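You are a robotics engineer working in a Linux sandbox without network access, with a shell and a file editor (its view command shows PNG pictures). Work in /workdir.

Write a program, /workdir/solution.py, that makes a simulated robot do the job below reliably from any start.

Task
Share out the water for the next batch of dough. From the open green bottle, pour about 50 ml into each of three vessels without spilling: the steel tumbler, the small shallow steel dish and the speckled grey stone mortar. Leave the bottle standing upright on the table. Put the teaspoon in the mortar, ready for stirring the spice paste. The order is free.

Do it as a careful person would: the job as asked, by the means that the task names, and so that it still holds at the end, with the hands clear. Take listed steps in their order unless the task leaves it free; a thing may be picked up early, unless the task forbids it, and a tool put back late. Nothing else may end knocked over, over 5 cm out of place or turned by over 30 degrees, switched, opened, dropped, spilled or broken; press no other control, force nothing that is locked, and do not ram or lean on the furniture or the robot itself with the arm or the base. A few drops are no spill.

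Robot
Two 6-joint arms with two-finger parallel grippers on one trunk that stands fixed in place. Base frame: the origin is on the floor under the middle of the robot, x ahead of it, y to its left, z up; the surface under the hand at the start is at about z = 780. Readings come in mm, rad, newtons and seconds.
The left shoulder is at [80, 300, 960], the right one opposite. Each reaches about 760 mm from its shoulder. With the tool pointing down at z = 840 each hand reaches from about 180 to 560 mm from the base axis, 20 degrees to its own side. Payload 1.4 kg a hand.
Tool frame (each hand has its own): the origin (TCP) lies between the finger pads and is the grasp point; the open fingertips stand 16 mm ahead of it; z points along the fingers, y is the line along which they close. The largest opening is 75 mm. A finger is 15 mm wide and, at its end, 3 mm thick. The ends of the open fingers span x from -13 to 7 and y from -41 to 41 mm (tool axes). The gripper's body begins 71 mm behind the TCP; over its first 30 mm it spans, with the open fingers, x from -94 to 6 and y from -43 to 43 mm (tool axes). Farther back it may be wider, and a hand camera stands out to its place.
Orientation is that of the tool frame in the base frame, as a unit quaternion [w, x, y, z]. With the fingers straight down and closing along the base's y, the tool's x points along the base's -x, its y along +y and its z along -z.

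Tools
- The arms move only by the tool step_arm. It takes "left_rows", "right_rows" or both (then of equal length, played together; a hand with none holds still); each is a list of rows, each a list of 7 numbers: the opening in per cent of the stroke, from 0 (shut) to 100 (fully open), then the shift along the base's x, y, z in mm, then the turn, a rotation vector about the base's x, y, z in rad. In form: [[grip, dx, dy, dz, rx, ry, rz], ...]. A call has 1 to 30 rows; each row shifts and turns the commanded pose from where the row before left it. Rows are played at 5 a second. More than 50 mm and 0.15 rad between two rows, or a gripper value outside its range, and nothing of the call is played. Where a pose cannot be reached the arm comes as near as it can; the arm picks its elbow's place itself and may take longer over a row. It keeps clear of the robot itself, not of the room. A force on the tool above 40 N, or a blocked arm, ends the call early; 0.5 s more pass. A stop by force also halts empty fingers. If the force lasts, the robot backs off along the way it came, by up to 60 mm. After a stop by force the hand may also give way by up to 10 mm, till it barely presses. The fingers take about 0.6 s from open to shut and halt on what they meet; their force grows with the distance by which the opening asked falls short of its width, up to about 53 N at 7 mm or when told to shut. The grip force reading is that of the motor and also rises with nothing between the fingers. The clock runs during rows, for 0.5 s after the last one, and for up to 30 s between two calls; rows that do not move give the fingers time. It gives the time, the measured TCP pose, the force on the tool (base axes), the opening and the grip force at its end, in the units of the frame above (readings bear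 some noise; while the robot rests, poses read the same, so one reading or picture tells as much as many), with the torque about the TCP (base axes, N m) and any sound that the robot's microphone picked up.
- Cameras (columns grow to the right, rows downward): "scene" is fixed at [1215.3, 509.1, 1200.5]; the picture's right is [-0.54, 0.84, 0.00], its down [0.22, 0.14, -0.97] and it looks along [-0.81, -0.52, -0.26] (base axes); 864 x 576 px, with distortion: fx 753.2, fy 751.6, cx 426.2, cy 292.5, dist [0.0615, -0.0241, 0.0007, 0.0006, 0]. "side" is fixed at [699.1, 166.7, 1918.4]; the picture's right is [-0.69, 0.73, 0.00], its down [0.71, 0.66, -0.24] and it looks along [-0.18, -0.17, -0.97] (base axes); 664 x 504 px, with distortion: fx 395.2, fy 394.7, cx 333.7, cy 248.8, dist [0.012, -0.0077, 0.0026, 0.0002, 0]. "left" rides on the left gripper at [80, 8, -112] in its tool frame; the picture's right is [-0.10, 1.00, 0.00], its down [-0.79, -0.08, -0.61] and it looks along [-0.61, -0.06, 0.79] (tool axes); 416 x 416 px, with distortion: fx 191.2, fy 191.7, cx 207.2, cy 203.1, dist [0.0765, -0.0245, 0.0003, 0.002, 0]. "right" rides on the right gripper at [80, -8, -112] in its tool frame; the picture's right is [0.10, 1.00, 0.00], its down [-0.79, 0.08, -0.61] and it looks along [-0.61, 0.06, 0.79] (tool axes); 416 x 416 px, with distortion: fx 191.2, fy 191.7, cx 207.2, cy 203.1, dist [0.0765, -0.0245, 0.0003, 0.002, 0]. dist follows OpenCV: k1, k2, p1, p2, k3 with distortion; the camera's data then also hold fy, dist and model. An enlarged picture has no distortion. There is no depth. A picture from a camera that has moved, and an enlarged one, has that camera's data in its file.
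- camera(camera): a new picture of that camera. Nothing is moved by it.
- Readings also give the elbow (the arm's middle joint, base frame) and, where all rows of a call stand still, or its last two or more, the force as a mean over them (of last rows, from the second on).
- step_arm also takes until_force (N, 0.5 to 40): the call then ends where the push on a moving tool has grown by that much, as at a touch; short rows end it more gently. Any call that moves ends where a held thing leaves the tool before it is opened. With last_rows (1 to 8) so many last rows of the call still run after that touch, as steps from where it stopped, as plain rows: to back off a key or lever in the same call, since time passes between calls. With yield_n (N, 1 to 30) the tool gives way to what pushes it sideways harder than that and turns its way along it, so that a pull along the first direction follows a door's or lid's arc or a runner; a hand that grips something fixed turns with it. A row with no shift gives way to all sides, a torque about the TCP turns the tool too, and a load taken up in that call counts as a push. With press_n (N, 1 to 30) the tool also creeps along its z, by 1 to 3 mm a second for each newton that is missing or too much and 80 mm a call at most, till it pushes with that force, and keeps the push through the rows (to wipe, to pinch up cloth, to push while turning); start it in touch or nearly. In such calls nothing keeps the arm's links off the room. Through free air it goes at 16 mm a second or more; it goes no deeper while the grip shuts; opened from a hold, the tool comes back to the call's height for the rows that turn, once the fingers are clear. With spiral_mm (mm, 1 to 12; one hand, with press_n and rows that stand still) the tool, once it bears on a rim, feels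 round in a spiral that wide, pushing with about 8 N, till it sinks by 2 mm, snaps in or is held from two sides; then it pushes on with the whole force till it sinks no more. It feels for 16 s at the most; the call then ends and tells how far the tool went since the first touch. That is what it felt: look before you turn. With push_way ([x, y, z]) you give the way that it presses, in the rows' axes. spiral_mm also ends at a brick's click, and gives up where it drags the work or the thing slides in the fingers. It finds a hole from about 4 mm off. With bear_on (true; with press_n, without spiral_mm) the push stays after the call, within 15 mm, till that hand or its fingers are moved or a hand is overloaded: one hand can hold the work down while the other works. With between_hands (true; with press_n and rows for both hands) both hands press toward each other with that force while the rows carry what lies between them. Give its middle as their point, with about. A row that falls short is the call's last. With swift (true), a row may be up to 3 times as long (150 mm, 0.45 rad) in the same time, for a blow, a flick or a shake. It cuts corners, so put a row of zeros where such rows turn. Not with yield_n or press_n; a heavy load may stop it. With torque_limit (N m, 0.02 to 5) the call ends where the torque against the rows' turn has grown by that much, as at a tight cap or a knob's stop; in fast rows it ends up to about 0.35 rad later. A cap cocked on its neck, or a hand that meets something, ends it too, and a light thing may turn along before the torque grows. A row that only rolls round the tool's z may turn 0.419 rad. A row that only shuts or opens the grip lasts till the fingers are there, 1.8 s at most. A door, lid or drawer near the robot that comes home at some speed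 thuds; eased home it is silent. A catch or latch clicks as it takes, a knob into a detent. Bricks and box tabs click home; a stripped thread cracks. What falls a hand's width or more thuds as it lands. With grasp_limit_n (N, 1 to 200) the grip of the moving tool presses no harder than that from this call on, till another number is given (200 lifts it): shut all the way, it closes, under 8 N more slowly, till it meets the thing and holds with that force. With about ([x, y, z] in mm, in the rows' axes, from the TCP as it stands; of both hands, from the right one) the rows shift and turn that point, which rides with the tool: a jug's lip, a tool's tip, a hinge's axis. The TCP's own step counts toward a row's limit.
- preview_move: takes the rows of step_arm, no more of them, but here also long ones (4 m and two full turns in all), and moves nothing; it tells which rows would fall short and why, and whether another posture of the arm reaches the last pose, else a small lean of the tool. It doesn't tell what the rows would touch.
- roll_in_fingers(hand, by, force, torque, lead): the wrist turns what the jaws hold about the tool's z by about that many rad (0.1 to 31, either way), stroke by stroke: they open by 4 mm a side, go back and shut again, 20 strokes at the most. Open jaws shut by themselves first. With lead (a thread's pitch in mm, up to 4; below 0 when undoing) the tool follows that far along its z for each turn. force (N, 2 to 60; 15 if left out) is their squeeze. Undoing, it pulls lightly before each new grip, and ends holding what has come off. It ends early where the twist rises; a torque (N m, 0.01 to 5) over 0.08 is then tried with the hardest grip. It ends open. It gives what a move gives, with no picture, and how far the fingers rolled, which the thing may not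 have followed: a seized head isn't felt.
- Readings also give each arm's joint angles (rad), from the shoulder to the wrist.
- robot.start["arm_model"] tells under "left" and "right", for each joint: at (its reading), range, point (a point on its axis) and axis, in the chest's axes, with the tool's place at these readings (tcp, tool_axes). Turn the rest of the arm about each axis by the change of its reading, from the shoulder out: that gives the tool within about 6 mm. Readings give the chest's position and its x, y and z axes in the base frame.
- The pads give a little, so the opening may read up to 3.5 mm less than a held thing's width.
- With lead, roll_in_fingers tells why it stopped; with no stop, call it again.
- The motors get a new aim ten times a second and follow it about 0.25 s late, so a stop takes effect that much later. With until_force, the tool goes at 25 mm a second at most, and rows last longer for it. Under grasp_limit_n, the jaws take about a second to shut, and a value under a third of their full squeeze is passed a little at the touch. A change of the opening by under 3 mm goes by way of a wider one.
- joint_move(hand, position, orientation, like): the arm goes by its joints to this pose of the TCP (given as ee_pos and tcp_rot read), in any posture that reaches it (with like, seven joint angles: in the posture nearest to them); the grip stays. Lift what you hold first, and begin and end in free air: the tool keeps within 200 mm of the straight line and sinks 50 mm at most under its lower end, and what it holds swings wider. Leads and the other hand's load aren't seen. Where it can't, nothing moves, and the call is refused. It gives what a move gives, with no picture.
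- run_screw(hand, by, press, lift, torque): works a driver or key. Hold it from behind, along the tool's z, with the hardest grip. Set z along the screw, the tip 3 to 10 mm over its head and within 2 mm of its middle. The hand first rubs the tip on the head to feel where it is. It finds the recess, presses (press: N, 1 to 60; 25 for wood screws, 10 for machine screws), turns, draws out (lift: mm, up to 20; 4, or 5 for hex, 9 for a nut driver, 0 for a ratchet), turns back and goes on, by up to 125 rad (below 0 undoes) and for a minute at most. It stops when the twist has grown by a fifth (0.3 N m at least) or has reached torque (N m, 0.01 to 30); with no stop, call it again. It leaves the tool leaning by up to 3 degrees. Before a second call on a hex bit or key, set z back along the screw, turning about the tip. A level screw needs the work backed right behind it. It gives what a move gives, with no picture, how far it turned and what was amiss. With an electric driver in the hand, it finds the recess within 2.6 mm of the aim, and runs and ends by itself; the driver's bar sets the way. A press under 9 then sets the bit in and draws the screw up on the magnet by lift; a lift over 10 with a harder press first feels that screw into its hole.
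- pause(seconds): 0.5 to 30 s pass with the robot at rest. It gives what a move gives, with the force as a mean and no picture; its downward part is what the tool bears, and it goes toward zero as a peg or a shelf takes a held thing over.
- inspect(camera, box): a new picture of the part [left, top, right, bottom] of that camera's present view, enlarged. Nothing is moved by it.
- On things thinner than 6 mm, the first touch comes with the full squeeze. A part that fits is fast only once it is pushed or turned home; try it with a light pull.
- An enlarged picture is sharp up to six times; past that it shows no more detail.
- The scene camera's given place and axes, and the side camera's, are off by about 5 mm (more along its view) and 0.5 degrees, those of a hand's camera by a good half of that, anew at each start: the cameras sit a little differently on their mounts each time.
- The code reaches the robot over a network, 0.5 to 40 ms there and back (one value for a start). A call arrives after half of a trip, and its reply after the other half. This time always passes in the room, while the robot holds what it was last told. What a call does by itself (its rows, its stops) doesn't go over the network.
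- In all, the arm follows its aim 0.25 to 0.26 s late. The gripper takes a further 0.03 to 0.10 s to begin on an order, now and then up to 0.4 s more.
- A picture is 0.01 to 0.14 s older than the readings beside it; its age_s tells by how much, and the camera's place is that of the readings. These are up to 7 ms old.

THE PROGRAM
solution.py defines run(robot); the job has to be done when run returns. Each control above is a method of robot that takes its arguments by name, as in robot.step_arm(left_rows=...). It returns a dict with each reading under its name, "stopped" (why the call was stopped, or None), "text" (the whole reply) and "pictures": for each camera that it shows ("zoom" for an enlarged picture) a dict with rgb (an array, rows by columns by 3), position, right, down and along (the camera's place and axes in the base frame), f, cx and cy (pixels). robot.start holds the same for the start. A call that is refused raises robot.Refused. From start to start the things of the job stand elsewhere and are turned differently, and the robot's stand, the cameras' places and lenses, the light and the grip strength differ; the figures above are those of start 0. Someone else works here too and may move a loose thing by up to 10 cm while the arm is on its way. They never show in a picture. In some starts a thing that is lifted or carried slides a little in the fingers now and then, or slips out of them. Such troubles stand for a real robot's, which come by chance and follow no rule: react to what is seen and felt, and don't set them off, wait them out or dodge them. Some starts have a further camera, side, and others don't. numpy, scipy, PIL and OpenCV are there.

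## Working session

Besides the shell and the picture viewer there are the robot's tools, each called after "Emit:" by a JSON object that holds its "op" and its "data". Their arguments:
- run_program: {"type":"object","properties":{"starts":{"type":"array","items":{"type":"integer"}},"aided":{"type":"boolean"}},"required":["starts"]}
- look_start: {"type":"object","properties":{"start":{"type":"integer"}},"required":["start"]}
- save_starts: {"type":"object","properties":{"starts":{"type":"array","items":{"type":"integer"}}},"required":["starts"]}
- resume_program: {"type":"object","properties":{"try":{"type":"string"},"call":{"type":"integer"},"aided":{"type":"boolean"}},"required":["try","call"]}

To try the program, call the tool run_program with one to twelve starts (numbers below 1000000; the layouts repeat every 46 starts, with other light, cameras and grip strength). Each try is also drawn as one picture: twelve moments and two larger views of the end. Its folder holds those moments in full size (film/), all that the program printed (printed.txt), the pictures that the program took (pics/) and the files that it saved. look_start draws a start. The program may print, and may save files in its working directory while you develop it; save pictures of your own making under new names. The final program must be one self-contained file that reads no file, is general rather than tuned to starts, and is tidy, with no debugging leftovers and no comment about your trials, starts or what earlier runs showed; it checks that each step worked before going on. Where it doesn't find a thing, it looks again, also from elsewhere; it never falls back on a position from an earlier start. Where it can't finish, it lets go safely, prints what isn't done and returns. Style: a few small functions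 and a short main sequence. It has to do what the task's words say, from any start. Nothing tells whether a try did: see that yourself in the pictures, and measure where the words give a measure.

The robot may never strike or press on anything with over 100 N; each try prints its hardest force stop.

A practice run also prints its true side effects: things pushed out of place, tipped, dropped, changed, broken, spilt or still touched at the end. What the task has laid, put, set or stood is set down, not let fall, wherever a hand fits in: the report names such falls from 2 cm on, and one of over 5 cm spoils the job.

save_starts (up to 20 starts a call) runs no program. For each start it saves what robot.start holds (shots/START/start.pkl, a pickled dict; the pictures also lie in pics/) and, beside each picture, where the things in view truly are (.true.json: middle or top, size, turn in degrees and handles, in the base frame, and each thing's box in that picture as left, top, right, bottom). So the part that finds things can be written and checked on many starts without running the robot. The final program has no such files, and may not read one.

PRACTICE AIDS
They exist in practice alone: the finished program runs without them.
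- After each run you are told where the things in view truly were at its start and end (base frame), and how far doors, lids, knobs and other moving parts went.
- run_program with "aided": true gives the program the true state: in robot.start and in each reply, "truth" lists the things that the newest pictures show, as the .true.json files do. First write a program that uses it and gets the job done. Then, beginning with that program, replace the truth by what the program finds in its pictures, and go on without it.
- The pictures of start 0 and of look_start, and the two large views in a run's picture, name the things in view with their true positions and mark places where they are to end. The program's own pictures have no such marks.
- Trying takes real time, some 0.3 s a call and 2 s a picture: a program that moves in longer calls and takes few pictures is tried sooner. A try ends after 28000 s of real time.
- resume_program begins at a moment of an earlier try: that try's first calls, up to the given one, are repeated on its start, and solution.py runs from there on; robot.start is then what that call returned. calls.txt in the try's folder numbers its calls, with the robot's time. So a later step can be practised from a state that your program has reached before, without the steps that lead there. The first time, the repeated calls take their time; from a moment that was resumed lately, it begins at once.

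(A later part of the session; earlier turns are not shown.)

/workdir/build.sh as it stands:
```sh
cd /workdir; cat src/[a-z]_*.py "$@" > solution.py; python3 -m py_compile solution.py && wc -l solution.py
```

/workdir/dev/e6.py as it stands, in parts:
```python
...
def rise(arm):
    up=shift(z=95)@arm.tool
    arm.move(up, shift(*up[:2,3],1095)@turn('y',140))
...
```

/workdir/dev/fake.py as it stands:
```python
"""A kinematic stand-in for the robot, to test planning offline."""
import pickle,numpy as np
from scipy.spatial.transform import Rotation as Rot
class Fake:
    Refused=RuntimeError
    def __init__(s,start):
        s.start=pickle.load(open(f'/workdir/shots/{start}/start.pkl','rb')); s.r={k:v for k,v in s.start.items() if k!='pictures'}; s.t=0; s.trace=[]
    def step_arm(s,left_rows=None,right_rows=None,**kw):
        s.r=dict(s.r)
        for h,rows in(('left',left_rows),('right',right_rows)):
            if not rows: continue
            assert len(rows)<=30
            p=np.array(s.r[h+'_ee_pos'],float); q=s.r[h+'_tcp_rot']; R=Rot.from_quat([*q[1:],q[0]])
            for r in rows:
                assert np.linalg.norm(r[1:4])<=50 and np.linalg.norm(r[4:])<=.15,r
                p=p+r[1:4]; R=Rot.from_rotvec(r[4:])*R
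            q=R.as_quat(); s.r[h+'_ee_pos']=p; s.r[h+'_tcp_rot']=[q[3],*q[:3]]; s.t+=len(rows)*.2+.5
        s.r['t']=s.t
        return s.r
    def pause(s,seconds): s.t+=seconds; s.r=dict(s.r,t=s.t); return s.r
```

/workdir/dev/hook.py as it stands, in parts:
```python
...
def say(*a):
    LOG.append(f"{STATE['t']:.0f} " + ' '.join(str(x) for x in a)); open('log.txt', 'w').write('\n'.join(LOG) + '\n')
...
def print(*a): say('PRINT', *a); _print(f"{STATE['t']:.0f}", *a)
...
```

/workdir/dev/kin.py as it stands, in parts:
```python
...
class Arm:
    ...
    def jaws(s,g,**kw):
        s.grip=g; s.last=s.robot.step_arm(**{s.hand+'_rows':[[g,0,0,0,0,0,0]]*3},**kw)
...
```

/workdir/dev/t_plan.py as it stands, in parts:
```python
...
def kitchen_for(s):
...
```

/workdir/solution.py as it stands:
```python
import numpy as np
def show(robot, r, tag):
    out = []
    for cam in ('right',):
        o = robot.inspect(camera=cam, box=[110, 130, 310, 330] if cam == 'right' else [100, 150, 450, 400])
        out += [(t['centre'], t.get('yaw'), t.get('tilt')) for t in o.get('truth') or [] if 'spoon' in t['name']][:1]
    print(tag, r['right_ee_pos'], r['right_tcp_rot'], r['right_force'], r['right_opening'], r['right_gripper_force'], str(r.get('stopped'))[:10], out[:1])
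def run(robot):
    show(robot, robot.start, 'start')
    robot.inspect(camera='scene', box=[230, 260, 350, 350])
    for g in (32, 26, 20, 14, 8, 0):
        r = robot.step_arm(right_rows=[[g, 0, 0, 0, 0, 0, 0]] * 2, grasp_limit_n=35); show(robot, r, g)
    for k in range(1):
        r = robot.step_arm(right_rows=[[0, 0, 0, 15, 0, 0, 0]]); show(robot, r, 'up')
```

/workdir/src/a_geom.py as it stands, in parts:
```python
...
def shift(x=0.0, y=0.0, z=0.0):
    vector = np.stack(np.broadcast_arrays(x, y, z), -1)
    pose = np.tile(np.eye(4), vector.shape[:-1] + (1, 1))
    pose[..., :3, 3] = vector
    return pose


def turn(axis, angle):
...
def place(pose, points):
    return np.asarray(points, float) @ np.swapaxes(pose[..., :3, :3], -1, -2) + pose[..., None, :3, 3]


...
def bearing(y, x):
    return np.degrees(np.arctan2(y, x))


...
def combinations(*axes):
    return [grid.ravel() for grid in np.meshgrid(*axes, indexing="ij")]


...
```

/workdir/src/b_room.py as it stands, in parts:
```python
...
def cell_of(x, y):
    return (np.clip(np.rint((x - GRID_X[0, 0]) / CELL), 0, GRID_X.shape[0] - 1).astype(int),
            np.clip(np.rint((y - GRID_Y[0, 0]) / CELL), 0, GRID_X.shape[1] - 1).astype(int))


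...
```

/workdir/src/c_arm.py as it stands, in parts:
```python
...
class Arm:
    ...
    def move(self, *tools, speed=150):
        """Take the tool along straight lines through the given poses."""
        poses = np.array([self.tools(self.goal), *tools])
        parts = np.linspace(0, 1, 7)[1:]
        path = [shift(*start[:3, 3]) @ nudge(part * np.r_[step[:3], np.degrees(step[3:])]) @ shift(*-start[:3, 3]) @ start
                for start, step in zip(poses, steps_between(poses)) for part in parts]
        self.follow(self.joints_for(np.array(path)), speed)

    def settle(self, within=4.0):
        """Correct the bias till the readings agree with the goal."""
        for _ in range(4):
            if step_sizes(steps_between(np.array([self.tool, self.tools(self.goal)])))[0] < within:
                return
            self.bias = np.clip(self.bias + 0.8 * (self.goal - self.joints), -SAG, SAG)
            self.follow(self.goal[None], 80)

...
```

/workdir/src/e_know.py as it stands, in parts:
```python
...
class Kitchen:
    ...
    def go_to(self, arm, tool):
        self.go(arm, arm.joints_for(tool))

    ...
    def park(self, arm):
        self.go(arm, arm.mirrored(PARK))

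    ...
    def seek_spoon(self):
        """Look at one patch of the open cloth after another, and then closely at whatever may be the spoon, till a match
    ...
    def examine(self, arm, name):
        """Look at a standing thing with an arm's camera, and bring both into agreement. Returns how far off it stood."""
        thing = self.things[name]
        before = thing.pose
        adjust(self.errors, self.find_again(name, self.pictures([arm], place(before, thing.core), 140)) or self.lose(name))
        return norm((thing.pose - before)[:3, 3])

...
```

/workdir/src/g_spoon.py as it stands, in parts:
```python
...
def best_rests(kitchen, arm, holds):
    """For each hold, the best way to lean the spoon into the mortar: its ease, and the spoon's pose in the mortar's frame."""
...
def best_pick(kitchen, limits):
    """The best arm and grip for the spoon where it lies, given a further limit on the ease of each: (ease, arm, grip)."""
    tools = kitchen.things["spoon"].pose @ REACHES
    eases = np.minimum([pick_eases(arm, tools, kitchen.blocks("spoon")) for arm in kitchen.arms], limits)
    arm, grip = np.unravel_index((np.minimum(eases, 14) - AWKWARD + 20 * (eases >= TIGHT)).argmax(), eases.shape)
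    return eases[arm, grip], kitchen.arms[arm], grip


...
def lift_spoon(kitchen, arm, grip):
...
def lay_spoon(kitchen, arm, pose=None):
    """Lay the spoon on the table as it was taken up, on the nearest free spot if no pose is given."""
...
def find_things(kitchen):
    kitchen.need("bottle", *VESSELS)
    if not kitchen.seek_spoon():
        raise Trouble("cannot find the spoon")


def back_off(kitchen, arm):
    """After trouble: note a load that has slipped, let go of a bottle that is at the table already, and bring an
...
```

View /workdir/v/m.png

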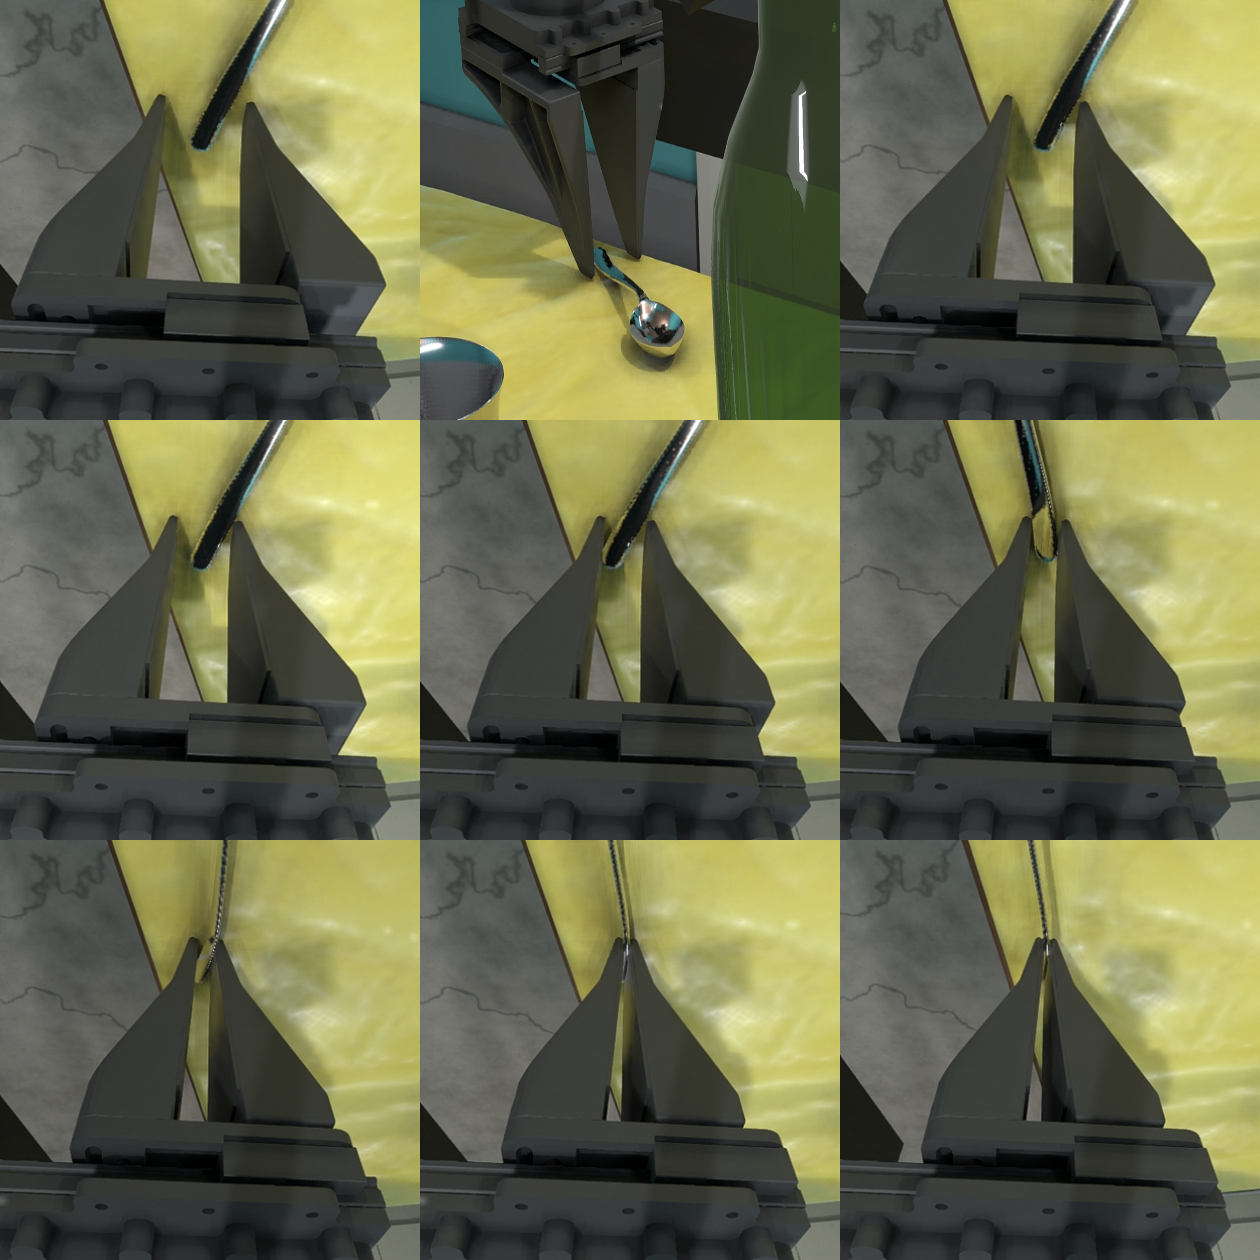

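```bash
cd /workdir; cp final_030.py solution.py; cat dev/t_plan.py; cat dev/lib.py; ls shots | wc -l; cat dev/t_sp2.py | head -40
```

```text
from lib import *
def kitchen_for(s):
    k=Kitchen(Fake(s)); P=true_poses(s); T=truth(s)
    for n,p in P.items(): k.things[n].pose=p
    k.standing=set(P); k.fixtures=fixed_blocks()
    t=T.get('work table',dict(top=[780,300,780],size=[1760,1070],yaw=-90)); R=inv(shift(*t['top'])@turn('z',t['yaw'])); L=place(R,np.dstack([GRID_X,GRID_Y,GRID_X*0]))
    k.bare=(np.abs(L[...,0])<t['size'][0]/2)&(np.abs(L[...,1])<t['size'][1]/2)
    k.inland=block(~k.bare,0)[0]-block(k.bare,0)[0]
    for n,t in T.items():
        if n in NAMES.values() or 'foot_top_z' not in t or abs(t['foot_top_z'][0]-780)>6: continue
        L=place(inv(shift(*t['centre'])@turn('z',t['yaw'])),np.dstack([GRID_X,GRID_Y,GRID_X*0]))
        fp=np.hypot(L[...,0],L[...,1])<t['size'][0]/2 if 'bowl' in n else (np.abs(L[...,0])<t['size'][0]/2)&(np.abs(L[...,1])<t['size'][1]/2)
        if fp.any(): k.fixtures[n]=block(fp,t['foot_top_z'][1])
    return k
if __name__=='__main__':
  for s in range(36):
    k=kitchen_for(s); o=f'{s:2d} '; t0=time.time()
    for a in k.arms:
        o+=f'| {a.name[0]} body {grasp_ease(k,a,BODY):3.0f} neck {grasp_ease(k,a,NECK):3.0f} '
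        for n,st in(('mortar',95),('tumbler',98),('dish',104)):
            e,l,sp,_=plan_pour(k,a,n,st); o+=f'{n[0]} {e:3.0f}'+(f' h{l[2,3]-k.things[n].height:.0f} y{bearing(l[1,0],l[0,0]):.0f} s{sp} ' if e>0 else ' ')
    print(o,f'{time.time()-t0:.1f}')
import os; os.environ['OPENBLAS_NUM_THREADS']='1'; os.environ.setdefault('MALLOC_TRIM_THRESHOLD_','1000000000')
import sys,glob,pickle,time; sys.path.insert(0,'/workdir/dev'); sys.path.insert(0,'/workdir')
import ctypes; ctypes.CDLL('libc.so.6').mallopt(-1,2**30); ctypes.CDLL('libc.so.6').mallopt(-3,2**25)
from mont import mont
from summ import truth
for f in sorted(glob.glob('/workdir/src/[a-'+os.environ.get('UPTO','z')+']_*.py')): exec(compile(open(f).read(),f,'exec'))
np.set_printoptions(precision=2,suppress=True,linewidth=200)
NAMES={'bottle':'green water bottle','tumbler':'steel tumbler','dish':'small steel dish','mortar':'mortar','spoon':'teaspoon'}
def true_poses(s):
    T=truth(s); return {k:shift(*T[n]['centre'][:2],TABLE)@(turn('z',T[n]['yaw'])@shift(47) if k=='spoon' else np.eye(4)) for k,n in NAMES.items()}
def draw(v,rgb,things,k=1):
    im=cv2.resize(rgb[...,::-1],None,fx=k,fy=k,interpolation=cv2.INTER_CUBIC)
    for t in things:
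        _,px,nr,sh=t.outline(v,t.pose)
        for q in px[sh]:
            if np.abs(q).max()<5000: cv2.circle(im,tuple(np.rint((q+.5)*k-.5).astype(int).tolist()),1,(0,0,255),-1)
    return im
from fake import Fake
def load_rec(folder):
    R=pickle.load(open(f'/workdir/runs/{folder}/rec.pkl','rb')); files=sorted(glob.glob(f'/workdir/runs/{folder}/pics/*_zoom.png'),key=lambda f:int(os.path.basename(f).split('_')[0]))
    for r in R: r['file']=files[r['n']] if r['n']<len(files) else None
    return R
def rec_view(r,pixel=None):
    rgb=cv2.imread(r['file'])[...,::-1].copy(); p=r['pose'].copy()
    v=View({**r['pic'],'rgb':rgb},r['tint'],pixel or r['pixel'],lambda:p,r['name']!='scene'); v.rgb=rgb
    v.clear=np.unpackbits(r['clear'])[:v.clear.size].reshape(v.clear.shape).astype(np.float32)
    return v
36
from lib import *
T=make_things(); sp=T['spoon']; ims=[]
for run,ks in (('014_start23',(1,3,5,7)),('014_start31',(0,2,7,8))):
    R=[r for r in load_rec(run) if 'look_round' in r['by']][:9]
    for k in ks:
        v=rec_view(R[k]); ts=[]
        for a,p in candidates(v,sp,table_spots(6)):
            t=copy(sp); t.pose=p; ts.append(t)
        im=draw(v,v.rgb,ts); ims.append(cv2.resize(im,(480,480*im.shape[0]//im.shape[1]),interpolation=cv2.INTER_AREA)); ims[-1]=np.pad(ims[-1],((0,480-ims[-1].shape[0]),(0,0),(0,0))); print(v.rgb.shape,R[k]['tint'])
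cv2.imwrite('/workdir/v/m.png',np.vstack([np.hstack(ims[:4]),np.hstack(ims[4:])]))
```

```bash
cd /workdir/dev; cat > t_skew.py <<'EOF'
from t_plan import *
along, facing, lean, skew = combinations((-90, -55), (0, 180), (-46, -38, -28, -15, 0, 14, 26), (0, -30, 30))
for s in range(36):
    k=kitchen_for(s); k.standing.discard('bottle'); p=k.things['spoon'].pose
    limits=np.array([best_rests(k,a,HOLDS)[0] for a in k.arms])
    def d(r): return f"{r[0]:3.0f} {r[1].name[0]} a{along[r[2]]} f{facing[r[2]]} l{lean[r[2]]} s{skew[r[2]]}"
    no=np.where(skew==0,0,-100)
    tail=place(p,[(-117,0,0)])[0]
    print(s,place(p,[(-47,0,0)])[0][:2].round(),f"yaw {bearing(p[1,0],p[0,0]):.0f} edge {k.inland[cell_of(*tail[:2])]:.0f} |",d(best_pick(k,limits)),'| straight',d(best_pick(k,limits+no)),'| any straight',d(best_pick(k,40+no)))
EOF
python3 t_skew.py
```

```text
0 [ 298. -422.] yaw 89 edge 52 |  20 r a-90 f180 l14 s0 | straight  20 r a-90 f180 l14 s0 | any straight  20 r a-90 f0 l14 s0
1 [ 299. -289.] yaw -145 edge 88 |   9 r a-55 f180 l0 s30 | straight   5 r a-90 f180 l-28 s0 | any straight  18 r a-55 f180 l-15 s0
2 [ 677. -366.] yaw -135 edge 122 |  -2 r a-55 f180 l-46 s-30 | straight -40 r a-55 f180 l-46 s0 | any straight -40 r a-55 f180 l-46 s0
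3 [ 317. -316.] yaw 148 edge 108 |   9 r a-55 f180 l0 s30 | straight   1 r a-90 f180 l-28 s0 | any straight  20 r a-90 f180 l-38 s0
4 [ 334. -372.] yaw -82 edge 56 |  20 r a-90 f180 l14 s0 | straight  20 r a-90 f180 l14 s0 | any straight  15 r a-90 f0 l14 s0
5 [ 309. -146.] yaw 14 edge -32 |   8 r a-90 f0 l-15 s0 | straight   8 r a-90 f0 l-15 s0 | any straight  20 r a-90 f0 l14 s0
6 [ 322. -334.] yaw -81 edge 44 |  20 r a-90 f180 l14 s0 | straight  20 r a-90 f180 l14 s0 | any straight  20 r a-90 f180 l14 s0
7 [ 247. -353.] yaw -82 edge 16 |  13 r a-90 f180 l14 s-30 | straight   5 r a-90 f0 l-28 s0 | any straight   9 r a-55 f0 l14 s0
8 [ 294. -181.] yaw 138 edge 80 |  21 r a-90 f180 l0 s0 | straight  21 r a-90 f180 l0 s0 | any straight  20 r a-90 f0 l14 s0
9 [ 390. -304.] yaw 124 edge 160 |   8 r a-55 f180 l0 s30 | straight  -1 r a-90 f0 l14 s0 | any straight  18 r a-55 f0 l14 s0
10 [ 267. -362.] yaw 167 edge 104 |  20 r a-90 f180 l14 s0 | straight  20 r a-90 f180 l14 s0 | any straight  20 r a-90 f180 l14 s0
11 [ 324. -229.] yaw 88 edge 52 |  21 r a-90 f180 l0 s0 | straight  21 r a-90 f180 l0 s0 | any straight  20 r a-90 f0 l14 s0
12 [ 272. -314.] yaw 46 edge 4 |  10 r a-55 f180 l14 s30 | straight   7 r a-90 f0 l-15 s0 | any straight  20 r a-90 f0 l14 s0
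13 [ 308. -258.] yaw 33 edge -24 |  17 r a-90 f180 l0 s30 | straight   7 r a-90 f0 l-15 s0 | any straight  20 r a-90 f0 l14 s0
14 [ 294. -398.] yaw 127 edge 68 |  20 r a-90 f180 l14 s0 | straight  20 r a-90 f180 l14 s0 | any straight  20 r a-90 f180 l14 s0
15 [ 332. -263.] yaw -177 edge 132 |  20 r a-90 f180 l14 s0 | straight  20 r a-90 f180 l14 s0 | any straight  20 r a-90 f180 l14 s0
16 [ 286. -308.] yaw -129 edge 64 |  20 r a-90 f180 l14 s0 | straight  20 r a-90 f180 l14 s0 | any straight  20 r a-90 f180 l14 s0
17 [369.   6.] yaw 131 edge -11 |  20 r a-90 f180 l14 s0 | straight  20 r a-90 f180 l14 s0 | any straight  20 r a-90 f0 l14 s0
18 [ 283. -236.] yaw -2 edge -12 |   7 r a-90 f0 l-15 s0 | straight   7 r a-90 f0 l-15 s0 | any straight  20 r a-90 f0 l14 s0
19 [ 272. -109.] yaw -87 edge 48 |  18 r a-90 f180 l0 s0 | straight  18 r a-90 f180 l0 s0 | any straight  18 r a-90 f180 l0 s0
20 [ 468. -388.] yaw 176 edge 188 |  15 r a-90 f180 l-15 s0 | straight  15 r a-90 f180 l-15 s0 | any straight  17 r a-55 f180 l0 s0
21 [ 403. -331.] yaw 164 edge 228 |  21 r a-90 f180 l0 s0 | straight  21 r a-90 f180 l0 s0 | any straight  20 r a-55 f180 l14 s0
22 [ 296. -300.] yaw -121 edge 64 |  20 r a-90 f180 l14 s0 | straight  20 r a-90 f180 l14 s0 | any straight  20 r a-90 f0 l14 s0
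23 [ 309. -311.] yaw 77 edge 48 |  20 r a-90 f180 l14 s0 | straight  20 r a-90 f180 l14 s0 | any straight  20 r a-90 f180 l14 s0
24 [ 318. -372.] yaw 46 edge -4 |  15 r a-90 f180 l14 s0 | straight  15 r a-90 f180 l14 s0 | any straight  20 r a-90 f0 l14 s0
25 [ 288. -156.] yaw -117 edge 52 |  18 r a-90 f180 l0 s0 | straight  18 r a-90 f180 l0 s0 | any straight  18 r a-90 f180 l0 s0
26 [ 321. -264.] yaw -99 edge 64 |  21 r a-90 f180 l0 s0 | straight  21 r a-90 f180 l0 s0 | any straight  20 r a-90 f0 l14 s0
27 [ 311. -234.] yaw -74 edge 24 |  20 r a-90 f180 l14 s0 | straight  20 r a-90 f180 l14 s0 | any straight  20 r a-90 f0 l14 s0
28 [ 311. -330.] yaw -15 edge -4 |   7 r a-90 f0 l-15 s0 | straight   7 r a-90 f0 l-15 s0 | any straight  17 r a-90 f0 l14 s0
29 [ 286. -393.] yaw -77 edge 4 |  20 r a-90 f180 l14 s0 | straight  20 r a-90 f180 l14 s0 | any straight  20 r a-90 f0 l14 s0
30 [ 320. -358.] yaw -77 edge 36 |  20 r a-90 f180 l14 s0 | straight  20 r a-90 f180 l14 s0 | any straight  20 r a-90 f0 l14 s0
31 [ 334. -253.] yaw -85 edge 108 |  20 r a-90 f180 l14 s0 | straight  20 r a-90 f180 l14 s0 | any straight  20 r a-90 f0 l14 s0
32 [ 335. -276.] yaw -102 edge 128 |  20 r a-90 f180 l14 s0 | straight  20 r a-90 f180 l14 s0 | any straight  20 r a-90 f180 l14 s0
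33 [ 337. -265.] yaw 1 edge -4 |   8 r a-90 f0 l-15 s0 | straight   8 r a-90 f0 l-15 s0 | any straight  20 r a-90 f0 l14 s0
34 [ 476. -280.] yaw -152 edge 268 |  19 r a-90 f180 l0 s0 | straight  19 r a-90 f180 l0 s0 | any straight  19 r a-90 f180 l0 s0
35 [ 322. -197.] yaw 95 edge 60 |  20 r a-90 f180 l14 s0 | straight  20 r a-90 f180 l14 s0 | any straight  20 r a-90 f0 l14 s0
```

```bash
cd /workdir; cat > solution.py <<'EOF'
import numpy as np
def show(robot, r, tag):
    out = []
    for cam in ('right',):
        o = robot.inspect(camera=cam, box=[110, 130, 310, 330] if cam == 'right' else [100, 150, 450, 400])
        out += [(t['centre'], t.get('yaw'), t.get('tilt')) for t in o.get('truth') or [] if 'spoon' in t['name']][:1]
    print(tag, r['t'], r['right_ee_pos'], r['right_force'], r['right_opening'], r['right_gripper_force'], str(r.get('stopped'))[:10], out[:1], o['t'])
def run(robot):
    r = robot.step_arm(right_rows=[[40, 0, 0, 4, 0, 0, 0]]); show(robot, r, 'up')
    for g in (2, 35):
        r = robot.step_arm(right_rows=[[0, 0, 0, 0, 0, 0, 0]] * 3, grasp_limit_n=g); show(robot, r, g)
    for k in range(1):
        r = robot.step_arm(right_rows=[[0, 0, 0, 15, 0, 0, 0]]); show(robot, r, 'up')
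EOF
```

```text
(no output)
```

Emit:
{"op": "resume_program", "data": {"try": "030_start40", "call": 575, "aided": true}}

```text
start 40: the program crashed; ended at 676 s after 2 calls; force stops 0; side effects: none; picture: runs/033_start40/film.png
truly, at the start (base frame, mm): green water bottle middle [433.0, -67.0, 907.0], turned -8.0 degrees; steel tumbler middle [584.0, -177.0, 828.0], turned -151.0 degrees; small steel dish middle [451.0, 129.0, 795.0], turned 11.0 degrees; mortar middle [437.0, -454.0, 825.0], turned -172.0 degrees; work table top [805.0, 350.0, 780.0], turned -90.0 degrees; teaspoon middle [309.0, -316.0, 787.0], turned 27.0 degrees; bottle cap middle [330.0, -40.0, 789.0], turned -90.0 degrees; striped board middle [672.0, 359.0, 788.0], turned -73.0 degrees; kitchen scale tare button middle [654.0, -455.0, 799.0], slid to -0.0 (shut 0.0, open 2.0); hanging ring middle [622.0, 513.0, 785.0], turned to -0.4 degrees (shut -1.0, open 100.0); dough strand middle [710.0, 355.0, 798.0]; kitchen scale middle [740.0, -400.0, 789.0], turned -90.0 degrees; dough scrap middle [726.0, 84.0, 794.0]; dough lump middle [780.0, 138.0, 812.0]; steel mixing bowl middle [785.0, 98.0, 821.0], turned -90.0 degrees; dough ring middle [828.0, 394.0, 786.0]
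truly, at the end (base frame, mm): green water bottle middle [604.0, 45.0, 907.0], turned 29.0 degrees; steel tumbler middle [584.0, -177.0, 828.0], turned -151.0 degrees; small steel dish middle [451.0, 129.0, 795.0], turned 11.0 degrees; mortar middle [437.0, -454.0, 825.0], turned -172.0 degrees; work table top [805.0, 350.0, 780.0], turned -90.0 degrees; teaspoon middle [302.0, -290.0, 787.0], turned 56.0 degrees; bottle cap middle [330.0, -40.0, 789.0], turned -90.0 degrees; kitchen scale tare button middle [654.0, -455.0, 799.0], slid to -0.0 (shut 0.0, open 2.0)
truly, parts that move: kitchen scale tare button slides from 0 (shut) to 2 (open) mm: -0 at the start, -0 to -0 on the way, -0 at the end; hanging ring turns from -1 (shut) to 100 (open) degrees: -0.4 at the start, -0.4 to -0.4 on the way, -0.4 at the end
Traceback (most recent call last):
  File "solution.py", line 9, in run
    r = robot.step_arm(right_rows=[[40, 0, 0, 4, 0, 0, 0]]); show(robot, r, 'up')
                                                             ~~~~^^^^^^^^^^^^^^^^
  File "solution.py", line 7, in show
    print(tag, r['t'], r['right_ee_pos'], r['right_force'], r['right_opening'], r['right_gripper_force'], str(r.get('stopped'))[:10], out[:1], o['t'])
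                                                                                                                                               ~^^^^^
KeyError: 't'
```

```bash
cd /workdir; sed -i "s/, out\[:1\], o\['t'\])/, out[:1])/" solution.py
```

```text
(no output)
```

Emit:
{"op": "resume_program", "data": {"try": "030_start40", "call": 575, "aided": true}}

```text
start 40: the program ran to its end; ended at 684 s after 8 calls; force stops 0; side effects: teaspoon is still touched; picture: runs/034_start40/film.png
truly, at the start (base frame, mm): green water bottle middle [433.0, -67.0, 907.0], turned -8.0 degrees; steel tumbler middle [584.0, -177.0, 828.0], turned -151.0 degrees; small steel dish middle [451.0, 129.0, 795.0], turned 11.0 degrees; mortar middle [437.0, -454.0, 825.0], turned -172.0 degrees; work table top [805.0, 350.0, 780.0], turned -90.0 degrees; teaspoon middle [309.0, -316.0, 787.0], turned 27.0 degrees; bottle cap middle [330.0, -40.0, 789.0], turned -90.0 degrees; striped board middle [672.0, 359.0, 788.0], turned -73.0 degrees; kitchen scale tare button middle [654.0, -455.0, 799.0], slid to -0.0 (shut 0.0, open 2.0); hanging ring middle [622.0, 513.0, 785.0], turned to -0.4 degrees (shut -1.0, open 100.0); dough strand middle [710.0, 355.0, 798.0]; kitchen scale middle [740.0, -400.0, 789.0], turned -90.0 degrees; dough scrap middle [726.0, 84.0, 794.0]; dough lump middle [780.0, 138.0, 812.0]; steel mixing bowl middle [785.0, 98.0, 821.0], turned -90.0 degrees; dough ring middle [828.0, 394.0, 786.0]
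truly, at the end (base frame, mm): green water bottle middle [604.0, 45.0, 907.0], turned 29.0 degrees; steel tumbler middle [584.0, -177.0, 828.0], turned -151.0 degrees; small steel dish middle [451.0, 129.0, 795.0], turned 11.0 degrees; mortar middle [437.0, -454.0, 825.0], turned -172.0 degrees; work table top [805.0, 350.0, 780.0], turned -90.0 degrees; teaspoon middle [280.0, -274.0, 793.0], turned 73.0 degrees; bottle cap middle [330.0, -40.0, 789.0], turned -90.0 degrees; kitchen scale tare button middle [654.0, -455.0, 799.0], slid to -0.0 (shut 0.0, open 2.0)
truly, parts that move: kitchen scale tare button slides from 0 (shut) to 2 (open) mm: -0 at the start, -0 to -0 on the way, -0 at the end; hanging ring turns from -1 (shut) to 100 (open) degrees: -0.4 at the start, -0.4 to -0.4 on the way, -0.4 at the end
up 676.2 [270.1, -337.2, 800.3] [-1.2, -1.2, 9.4] 29.5 0.1 None [([302.0, -290.0, 787.0], 56.0, 5)]
2 682.1 [268.7, -336.4, 800.2] [-2.2, -1.2, 8.2] 22.2 2.6 None [([301.0, -289.0, 787.0], 55.0, 5)]
35 683.3 [268.9, -336.6, 800.5] [0.0, -1.6, 10.3] 7.9 39.3 None [([284.0, -275.0, 787.0], 72.0, 16)]
up 684.0 [265.5, -334.7, 806.7] [-2.9, 0.5, -1.1] 7.9 39.6 None [([280.0, -274.0, 793.0], 73.0, 16)]
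```

```bash
cd /workdir; cp -r src src_old8; cp dev/hook.py dev/hook_pinch.py; cat >> dev/hook_pinch.py <<'EOF'

def touch_light(arm, tool):
    arm.move(shift(z=14) @ tool, speed=90)
    arm.settle(2.5)
    arm.move(shift(z=5) @ tool, speed=30)
    push, lag = arm.push, max(arm.tool[2, 3] - tool[2, 3] - 7, 0)
    for depth in range(1, 23, 3):
        arm.move(shift(z=-depth) @ tool, speed=30)
        if arm.tool[2, 3] > tool[2, 3] - depth + lag + 6 or abs(arm.push - push) > 9:
            break
    for ease in (2, 4, 6):
        if abs(arm.push - push) > 5:
            arm.move(shift(z=ease - depth) @ tool, speed=30)

def _run(robot):
    kitchen = Kitchen(robot)
    for arm in kitchen.arms: rise(arm)
    find_things(kitchen)
    along, facing, lean, skew = combinations((-90, -55), (0, 180), (-46, -38, -28, -15, 0, 14, 26), (0, -30, 30))
    spoon = kitchen.things['spoon']; home = shift(305, -290, TABLE) @ turn('z', 92) @ shift(47)
    _, arm, grip = best_pick(kitchen, np.where(skew == 0, 40, -100)); lift_spoon(kitchen, arm, grip); lay_spoon(kitchen, arm, home)
    res = {}
    for rep in range(2):
      for al, sk in ((-90, 30), (-90, -30), (-55, 30), (-55, -30), (-90, 0), (-55, 0)):
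        for var in 'ABC':
            grip = np.flatnonzero((along == al) & (skew == sk) & (facing == 180) & (lean == (0, 14)[rep]))[0]
            try:
                for tries in range(3):
                    arm.move(shift(z=55) @ spoon.pose @ REACHES[grip]); arm.settle()
                    if kitchen.examine(arm, 'spoon') < 8: break
                arm.jaws(40)
                (touch_table if var == 'A' else touch_light)(arm, spoon.pose @ REACHES[grip]); p = arm.push; out = ''
                for lim in (7, 35) if var == 'C' else (35,):
                    try: arm.jaws(0, grasp_limit_n=lim)
                    except Trouble: out += '!'; arm.jaws(0)
                    out += f'{arm.opening:.0f}>'
                arm.move(shift(z=30) @ arm.tool, speed=100)
                res.setdefault((al, abs(sk), var), []).append(f'{p:.0f}N:{out}{arm.opening:.0f}')
                say('RESULT', al, sk, var, res[al, abs(sk), var][-1])
                if arm.opening > 1:
                    tool = home @ HOLDS[grip]
                    arm.move(shift(z=30) @ tool, shift(z=1) @ tool, speed=90)
                arm.jaws(40); arm.move(shift(z=55) @ arm.tool); arm.jaws(100)
            except Trouble as t:
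                print(t); back_off(kitchen, arm)
                if not kitchen.seek_spoon(): break
                kitchen.park(arm.other); kitchen.go_to(arm, shift(z=80) @ spoon.pose @ REACHES[grip])
    for k, v in res.items(): print(*k, *v)
EOF
sh build.sh dev/hook_pinch.py
```

```text
1685 solution.py
```

Emit:
{"op": "run_program", "data": {"starts": [40,23,13], "aided": true}}

```text
start 40: the program ran to its end; ended at 914 s after 817 calls; force stops 2, the hardest at 45 N; side effects: none; picture: runs/035_start40/film.png
truly, at the start (base frame, mm): green water bottle middle [433.0, -67.0, 907.0], turned -8.0 degrees; steel tumbler middle [584.0, -177.0, 828.0], turned -151.0 degrees; small steel dish middle [451.0, 129.0, 795.0], turned 11.0 degrees; mortar middle [437.0, -454.0, 825.0], turned -172.0 degrees; work table top [805.0, 350.0, 780.0], turned -90.0 degrees; teaspoon middle [309.0, -316.0, 787.0], turned 27.0 degrees; bottle cap middle [330.0, -40.0, 789.0], turned -90.0 degrees; striped board middle [672.0, 359.0, 788.0], turned -73.0 degrees; kitchen scale tare button middle [654.0, -455.0, 799.0], slid to -0.0 (shut 0.0, open 2.0); hanging ring middle [622.0, 513.0, 785.0], turned to -0.4 degrees (shut -1.0, open 100.0); dough strand middle [710.0, 355.0, 798.0]; kitchen scale middle [740.0, -400.0, 789.0], turned -90.0 degrees; dough scrap middle [726.0, 84.0, 794.0]; dough lump middle [780.0, 138.0, 812.0]; steel mixing bowl middle [785.0, 98.0, 821.0], turned -90.0 degrees; dough ring middle [828.0, 394.0, 786.0]
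truly, at the end (base frame, mm): green water bottle middle [433.0, -67.0, 907.0], turned -8.0 degrees; steel tumbler middle [584.0, -177.0, 828.0], turned -151.0 degrees; small steel dish middle [451.0, 129.0, 795.0], turned 11.0 degrees; mortar middle [438.0, -455.0, 825.0], turned -174.0 degrees; work table top [805.0, 350.0, 780.0], turned -90.0 degrees; teaspoon middle [318.0, -279.0, 787.0], turned 90.0 degrees; bottle cap middle [330.0, -40.0, 789.0], turned -90.0 degrees; kitchen scale tare button middle [654.0, -455.0, 799.0], slid to -0.0 (shut 0.0, open 2.0); kitchen scale middle [740.0, -400.0, 789.0], turned -90.0 degrees
truly, parts that move: kitchen scale tare button slides from 0 (shut) to 2 (open) mm: -0 at the start, -0 to -0 on the way, -0 at the end; hanging ring turns from -1 (shut) to 100 (open) degrees: -0.4 at the start, -0.4 to -0.4 on the way, -0.4 at the end
378 the right arm was stopped (stopped in row 4 (right hand): the held thing left the tool; the commanded pose is now the measured one)
795 the right arm was stopped (stopped in row 2 (right hand): the force on the tool passed its limit at 45 N (the readings are from after the stop); the commanded pose is now the measured one)
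826 the right arm was stopped (stopped in row 8 (right hand): the force on the tool passed its limit at 40 N (the readings are from after the stop); the commanded pose is now the measured one)
914 -90 30 A 6N:0>0 10N:8>8 30N:0>0 11N:2>2
914 -90 30 B 5N:2>2 3N:8>8 31N:0>0 5N:2>2
914 -90 30 C 6N:8>8>8 5N:2>2>2 29N:0>0>0 3N:9>8>8
914 -55 30 A 8N:2>2 6N:6>6 7N:2>2 12N:6>6
914 -55 30 B 4N:2>2 7N:2>2 7N:2>2 8N:2>2
914 -55 30 C 6N:3>2>2 6N:2>2>4 5N:2>2>2 6N:3>2>2
914 -90 0 A 12N:8>8
914 -90 0 B 3N:8>8 5N:8>8
914 -90 0 C 2N:8>8>8 7N:8>8>8
914 -55 0 A 8N:6>6 11N:6>6
914 -55 0 B 4N:6>6 6N:6>6
914 -55 0 C 5N:6>6>6 6N:7>6>6
914 real 1398 p c Sr laid p c p c p c

start 23: the program ran to its end; ended at 71 s after 45 calls; force stops 0; side effects: none; picture: runs/035_start23/film.png
truly, at the start (base frame, mm): green water bottle middle [297.0, -139.0, 907.0], turned 29.0 degrees; steel tumbler middle [696.0, -178.0, 828.0], turned -156.0 degrees; small steel dish middle [391.0, 138.0, 795.0], turned -11.0 degrees; mortar middle [452.0, -314.0, 825.0], turned -57.0 degrees; teaspoon middle [309.0, -311.0, 787.0], turned 77.0 degrees; bottle cap middle [330.0, -40.0, 789.0], turned -90.0 degrees; striped board middle [672.0, 359.0, 788.0], turned -73.0 degrees; hanging ring middle [622.0, 513.0, 785.0], turned to -0.4 degrees (shut -1.0, open 100.0); dough strand middle [710.0, 355.0, 798.0]; kitchen scale tare button middle [654.0, -455.0, 799.0], slid to -0.0 (shut 0.0, open 2.0); dough scrap middle [726.0, 84.0, 794.0]; dough lump middle [780.0, 138.0, 812.0]; steel mixing bowl middle [785.0, 98.0, 821.0], turned -90.0 degrees
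truly, at the end (base frame, mm): green water bottle middle [297.0, -139.0, 907.0], turned 29.0 degrees; steel tumbler middle [696.0, -178.0, 828.0], turned -156.0 degrees; small steel dish middle [391.0, 138.0, 795.0], turned -11.0 degrees; mortar middle [452.0, -314.0, 825.0], turned -57.0 degrees; teaspoon middle [311.0, -316.0, 787.0], turned 81.0 degrees; kitchen scale tare button middle [654.0, -455.0, 799.0], slid to -0.0 (shut 0.0, open 2.0); bottle cap middle [330.0, -40.0, 789.0], turned -90.0 degrees; kitchen scale middle [740.0, -400.0, 789.0], turned -90.0 degrees
truly, parts that move: hanging ring turns from -1 (shut) to 100 (open) degrees: -0.4 at the start, -0.4 to -0.4 on the way, -0.4 at the end; kitchen scale tare button slides from 0 (shut) to 2 (open) mm: -0 at the start, -0 to -0 on the way, -0 at the end
71                                                            ~~~~~~~~~~^^^^^^^^^^^^^^^^^^^^
  File "solution.py", line 1593, in g
    r = f(*a, **k); after(r, *a, **k); return r
  File "solution.py", line 1363, in lift_spoon
    kitchen.lift(arm, 85, "spoon")
    ~~~~~~~~~~~~^^^^^^^^^^^^^^^^^^
  File "solution.py", line 1593, in g
    r = f(*a, **k); after(r, *a, **k); return r
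  File "solution.py", line 794, in lift
    arm.move(start, rising[(tolls.mean(1) + 0.005 * np.hypot(x, y)).argmin(), -1], speed=100)
    ~~~~~~~~^^^^^^^^^^^^^^^^^^^^^^^^^^^^^^^^^^^^^^^^^^^^^^^^^^^^^^^^^^^^^^^^^^^^^^^^^^^^^^^^^
  File "solution.py", line 1593, in g
    r = f(*a, **k); after(r, *a, **k); return r
  File "solution.py", line 1593, in g
    r = f(*a, **k); after(r, *a, **k); return r
  File "solution.py", line 351, in move
    self.follow(self.joints_for(np.array(path)), speed)
    ~~~~~~~~~~~^^^^^^^^^^^^^^^^^^^^^^^^^^^^^^^^^^^^^^^^
  File "solution.py", line 335, in follow
    self.play(steps_along(part))
    ~~~~~~~~~^^^^^^^^^^^^^^^^^^^
  File "solution.py", line 304, in play
    self.note(self.robot.step_arm(**{self.name + "_rows": rows}, **options))
    ~~~~~~~~~^^^^^^^^^^^^^^^^^^^^^^^^^^^^^^^^^^^^^^^^^^^^^^^^^^^^^^^^^^^^^^^
  File "solution.py", line 298, in note
    raise Trouble(f"the {self.name} arm was stopped ({reply['stopped']})")
<run_path>.Trouble: the right arm was stopped (stopped in row 6 (right hand): the held thing left the tool; the commanded pose is now the measured one)

71 real 142 p c

start 13: the program ran to its end; ended at 316 s after 208 calls; force stops 0; side effects: water tumbler tipped; water tumbler was pushed out of place; teaspoon was dropped, not set down; teaspoon was let fall 73 cm into its place; picture: runs/035_start13/film.png
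truly, at the start (base frame, mm): green water bottle middle [331.0, -145.0, 907.0], turned -158.0 degrees; steel tumbler middle [502.0, -56.0, 828.0], turned 142.0 degrees; small steel dish middle [514.0, 67.0, 795.0], turned 79.0 degrees; mortar middle [530.0, -442.0, 825.0], turned -27.0 degrees; work table top [805.0, 350.0, 780.0], turned -90.0 degrees; teaspoon middle [308.0, -258.0, 787.0], turned 33.0 degrees; bottle cap middle [330.0, -40.0, 789.0], turned -90.0 degrees; striped board middle [672.0, 359.0, 788.0], turned -73.0 degrees; kitchen scale tare button middle [654.0, -455.0, 799.0], slid to -0.0 (shut 0.0, open 2.0); hanging ring middle [622.0, 513.0, 785.0], turned to -0.4 degrees (shut -1.0, open 100.0); dough strand middle [710.0, 355.0, 798.0]; kitchen scale middle [740.0, -400.0, 789.0], turned -90.0 degrees; dough scrap middle [726.0, 84.0, 794.0]; dough lump middle [780.0, 138.0, 812.0]; steel mixing bowl middle [785.0, 98.0, 821.0], turned -90.0 degrees
truly, at the end (base frame, mm): green water bottle middle [331.0, -145.0, 907.0], turned -158.0 degrees; steel tumbler middle [392.0, -103.0, 812.0], turned -118.0 degrees; small steel dish middle [514.0, 69.0, 795.0], turned 78.0 degrees; mortar middle [530.0, -442.0, 825.0], turned -27.0 degrees; work table top [805.0, 350.0, 780.0], turned -90.0 degrees; teaspoon middle [128.0, -118.0, 53.0], turned -109.0 degrees; dough strand middle [710.0, 355.0, 798.0]; striped board middle [672.0, 359.0, 788.0], turned -73.0 degrees; hanging ring middle [622.0, 513.0, 785.0], turned to -0.4 degrees (shut -1.0, open 100.0); dough ring middle [828.0, 394.0, 786.0]; dough ring middle [824.0, 419.0, 786.0]; dough ring middle [835.0, 371.0, 786.0]; dough ring middle [822.0, 443.0, 786.0]; dough ring middle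 [845.0, 348.0, 786.0]; dough ring middle [848.0, 423.0, 786.0]; dough ring middle [831.0, 466.0, 786.0]
truly, parts that move: kitchen scale tare button slides from 0 (shut) to 2 (open) mm: -0 at the start, -0 to -0 on the way, -0 at the end; hanging ring turns from -1 (shut) to 100 (open) degrees: -0.4 at the start, -0.4 to -0.4 on the way, -0.4 at the end; pail handle turns from 0 (shut) to 200 (open) degrees: -0 at the start, -0 to -0 on the way, -0 at the end
116 the spoon is not where it was
231 the right arm was stopped (stopped in row 29 (right hand): the arm was blocked (forearm on something outside); the commanded pose is now the measured one)
311 the spoon is not where it was
316 dling of the above exception, another exception occurred:

Traceback (most recent call last):
  File "solution.py", line 1635, in run
    try: _run(Spy(robot))
         ~~~~^^^^^^^^^^^^
  File "solution.py", line 1683, in _run
    if not kitchen.seek_spoon(): break
           ~~~~~~~~~~~~~~~~~~^^
  File "solution.py", line 1593, in g
    r = f(*a, **k); after(r, *a, **k); return r
  File "solution.py", line 891, in seek_spoon
    views = self.look_down(patch, 160)
  File "solution.py", line 1593, in g
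    r = f(*a, **k); after(r, *a, **k); return r
  File "solution.py", line 881, in look_down
    self.watch(idle, idle.tools(idle.mirrored(PARK))[None], marks, point + aside + [0, 0, 240 + radius])
    ~~~~~~~~~~^^^^^^^^^^^^^^^^^^^^^^^^^^^^^^^^^^^^^^^^^^^^^^^^^^^^^^^^^^^^^^^^^^^^^^^^^^^^^^^^^^^^^^^^^^
  File "solution.py", line 923, in watch
    self.go_both(arm, work[0], joints[(cost + 0.3 * np.abs(joints - watcher.goal).sum(1)).argmin()])
    ~~~~~~~~~~~~^^^^^^^^^^^^^^^^^^^^^^^^^^^^^^^^^^^^^^^^^^^^^^^^^^^^^^^^^^^^^^^^^^^^^^^^^^^^^^^^^^^^
  File "solution.py", line 808, in go_both
    self.go(arm, joints)
    ~~~~~~~^^^^^^^^^^^^^
  File "solution.py", line 780, in go
    arm.travel(joints, self.blocks(), other.loaded_balls(other.joints), self.risk)
    ~~~~~~~~~~^^^^^^^^^^^^^^^^^^^^^^^^^^^^^^^^^^^^^^^^^^^^^^^^^^^^^^^^^^^^^^^^^^^^
  File "solution.py", line 390, in travel
    raise Trouble(f"no free way for the {self.name} arm")
<run_path>.Trouble: no free way for the right arm

316 real 616 p c Sr laid p c p p c p c p c p c p c p c p c p c p p p c p c p p p c p c
```

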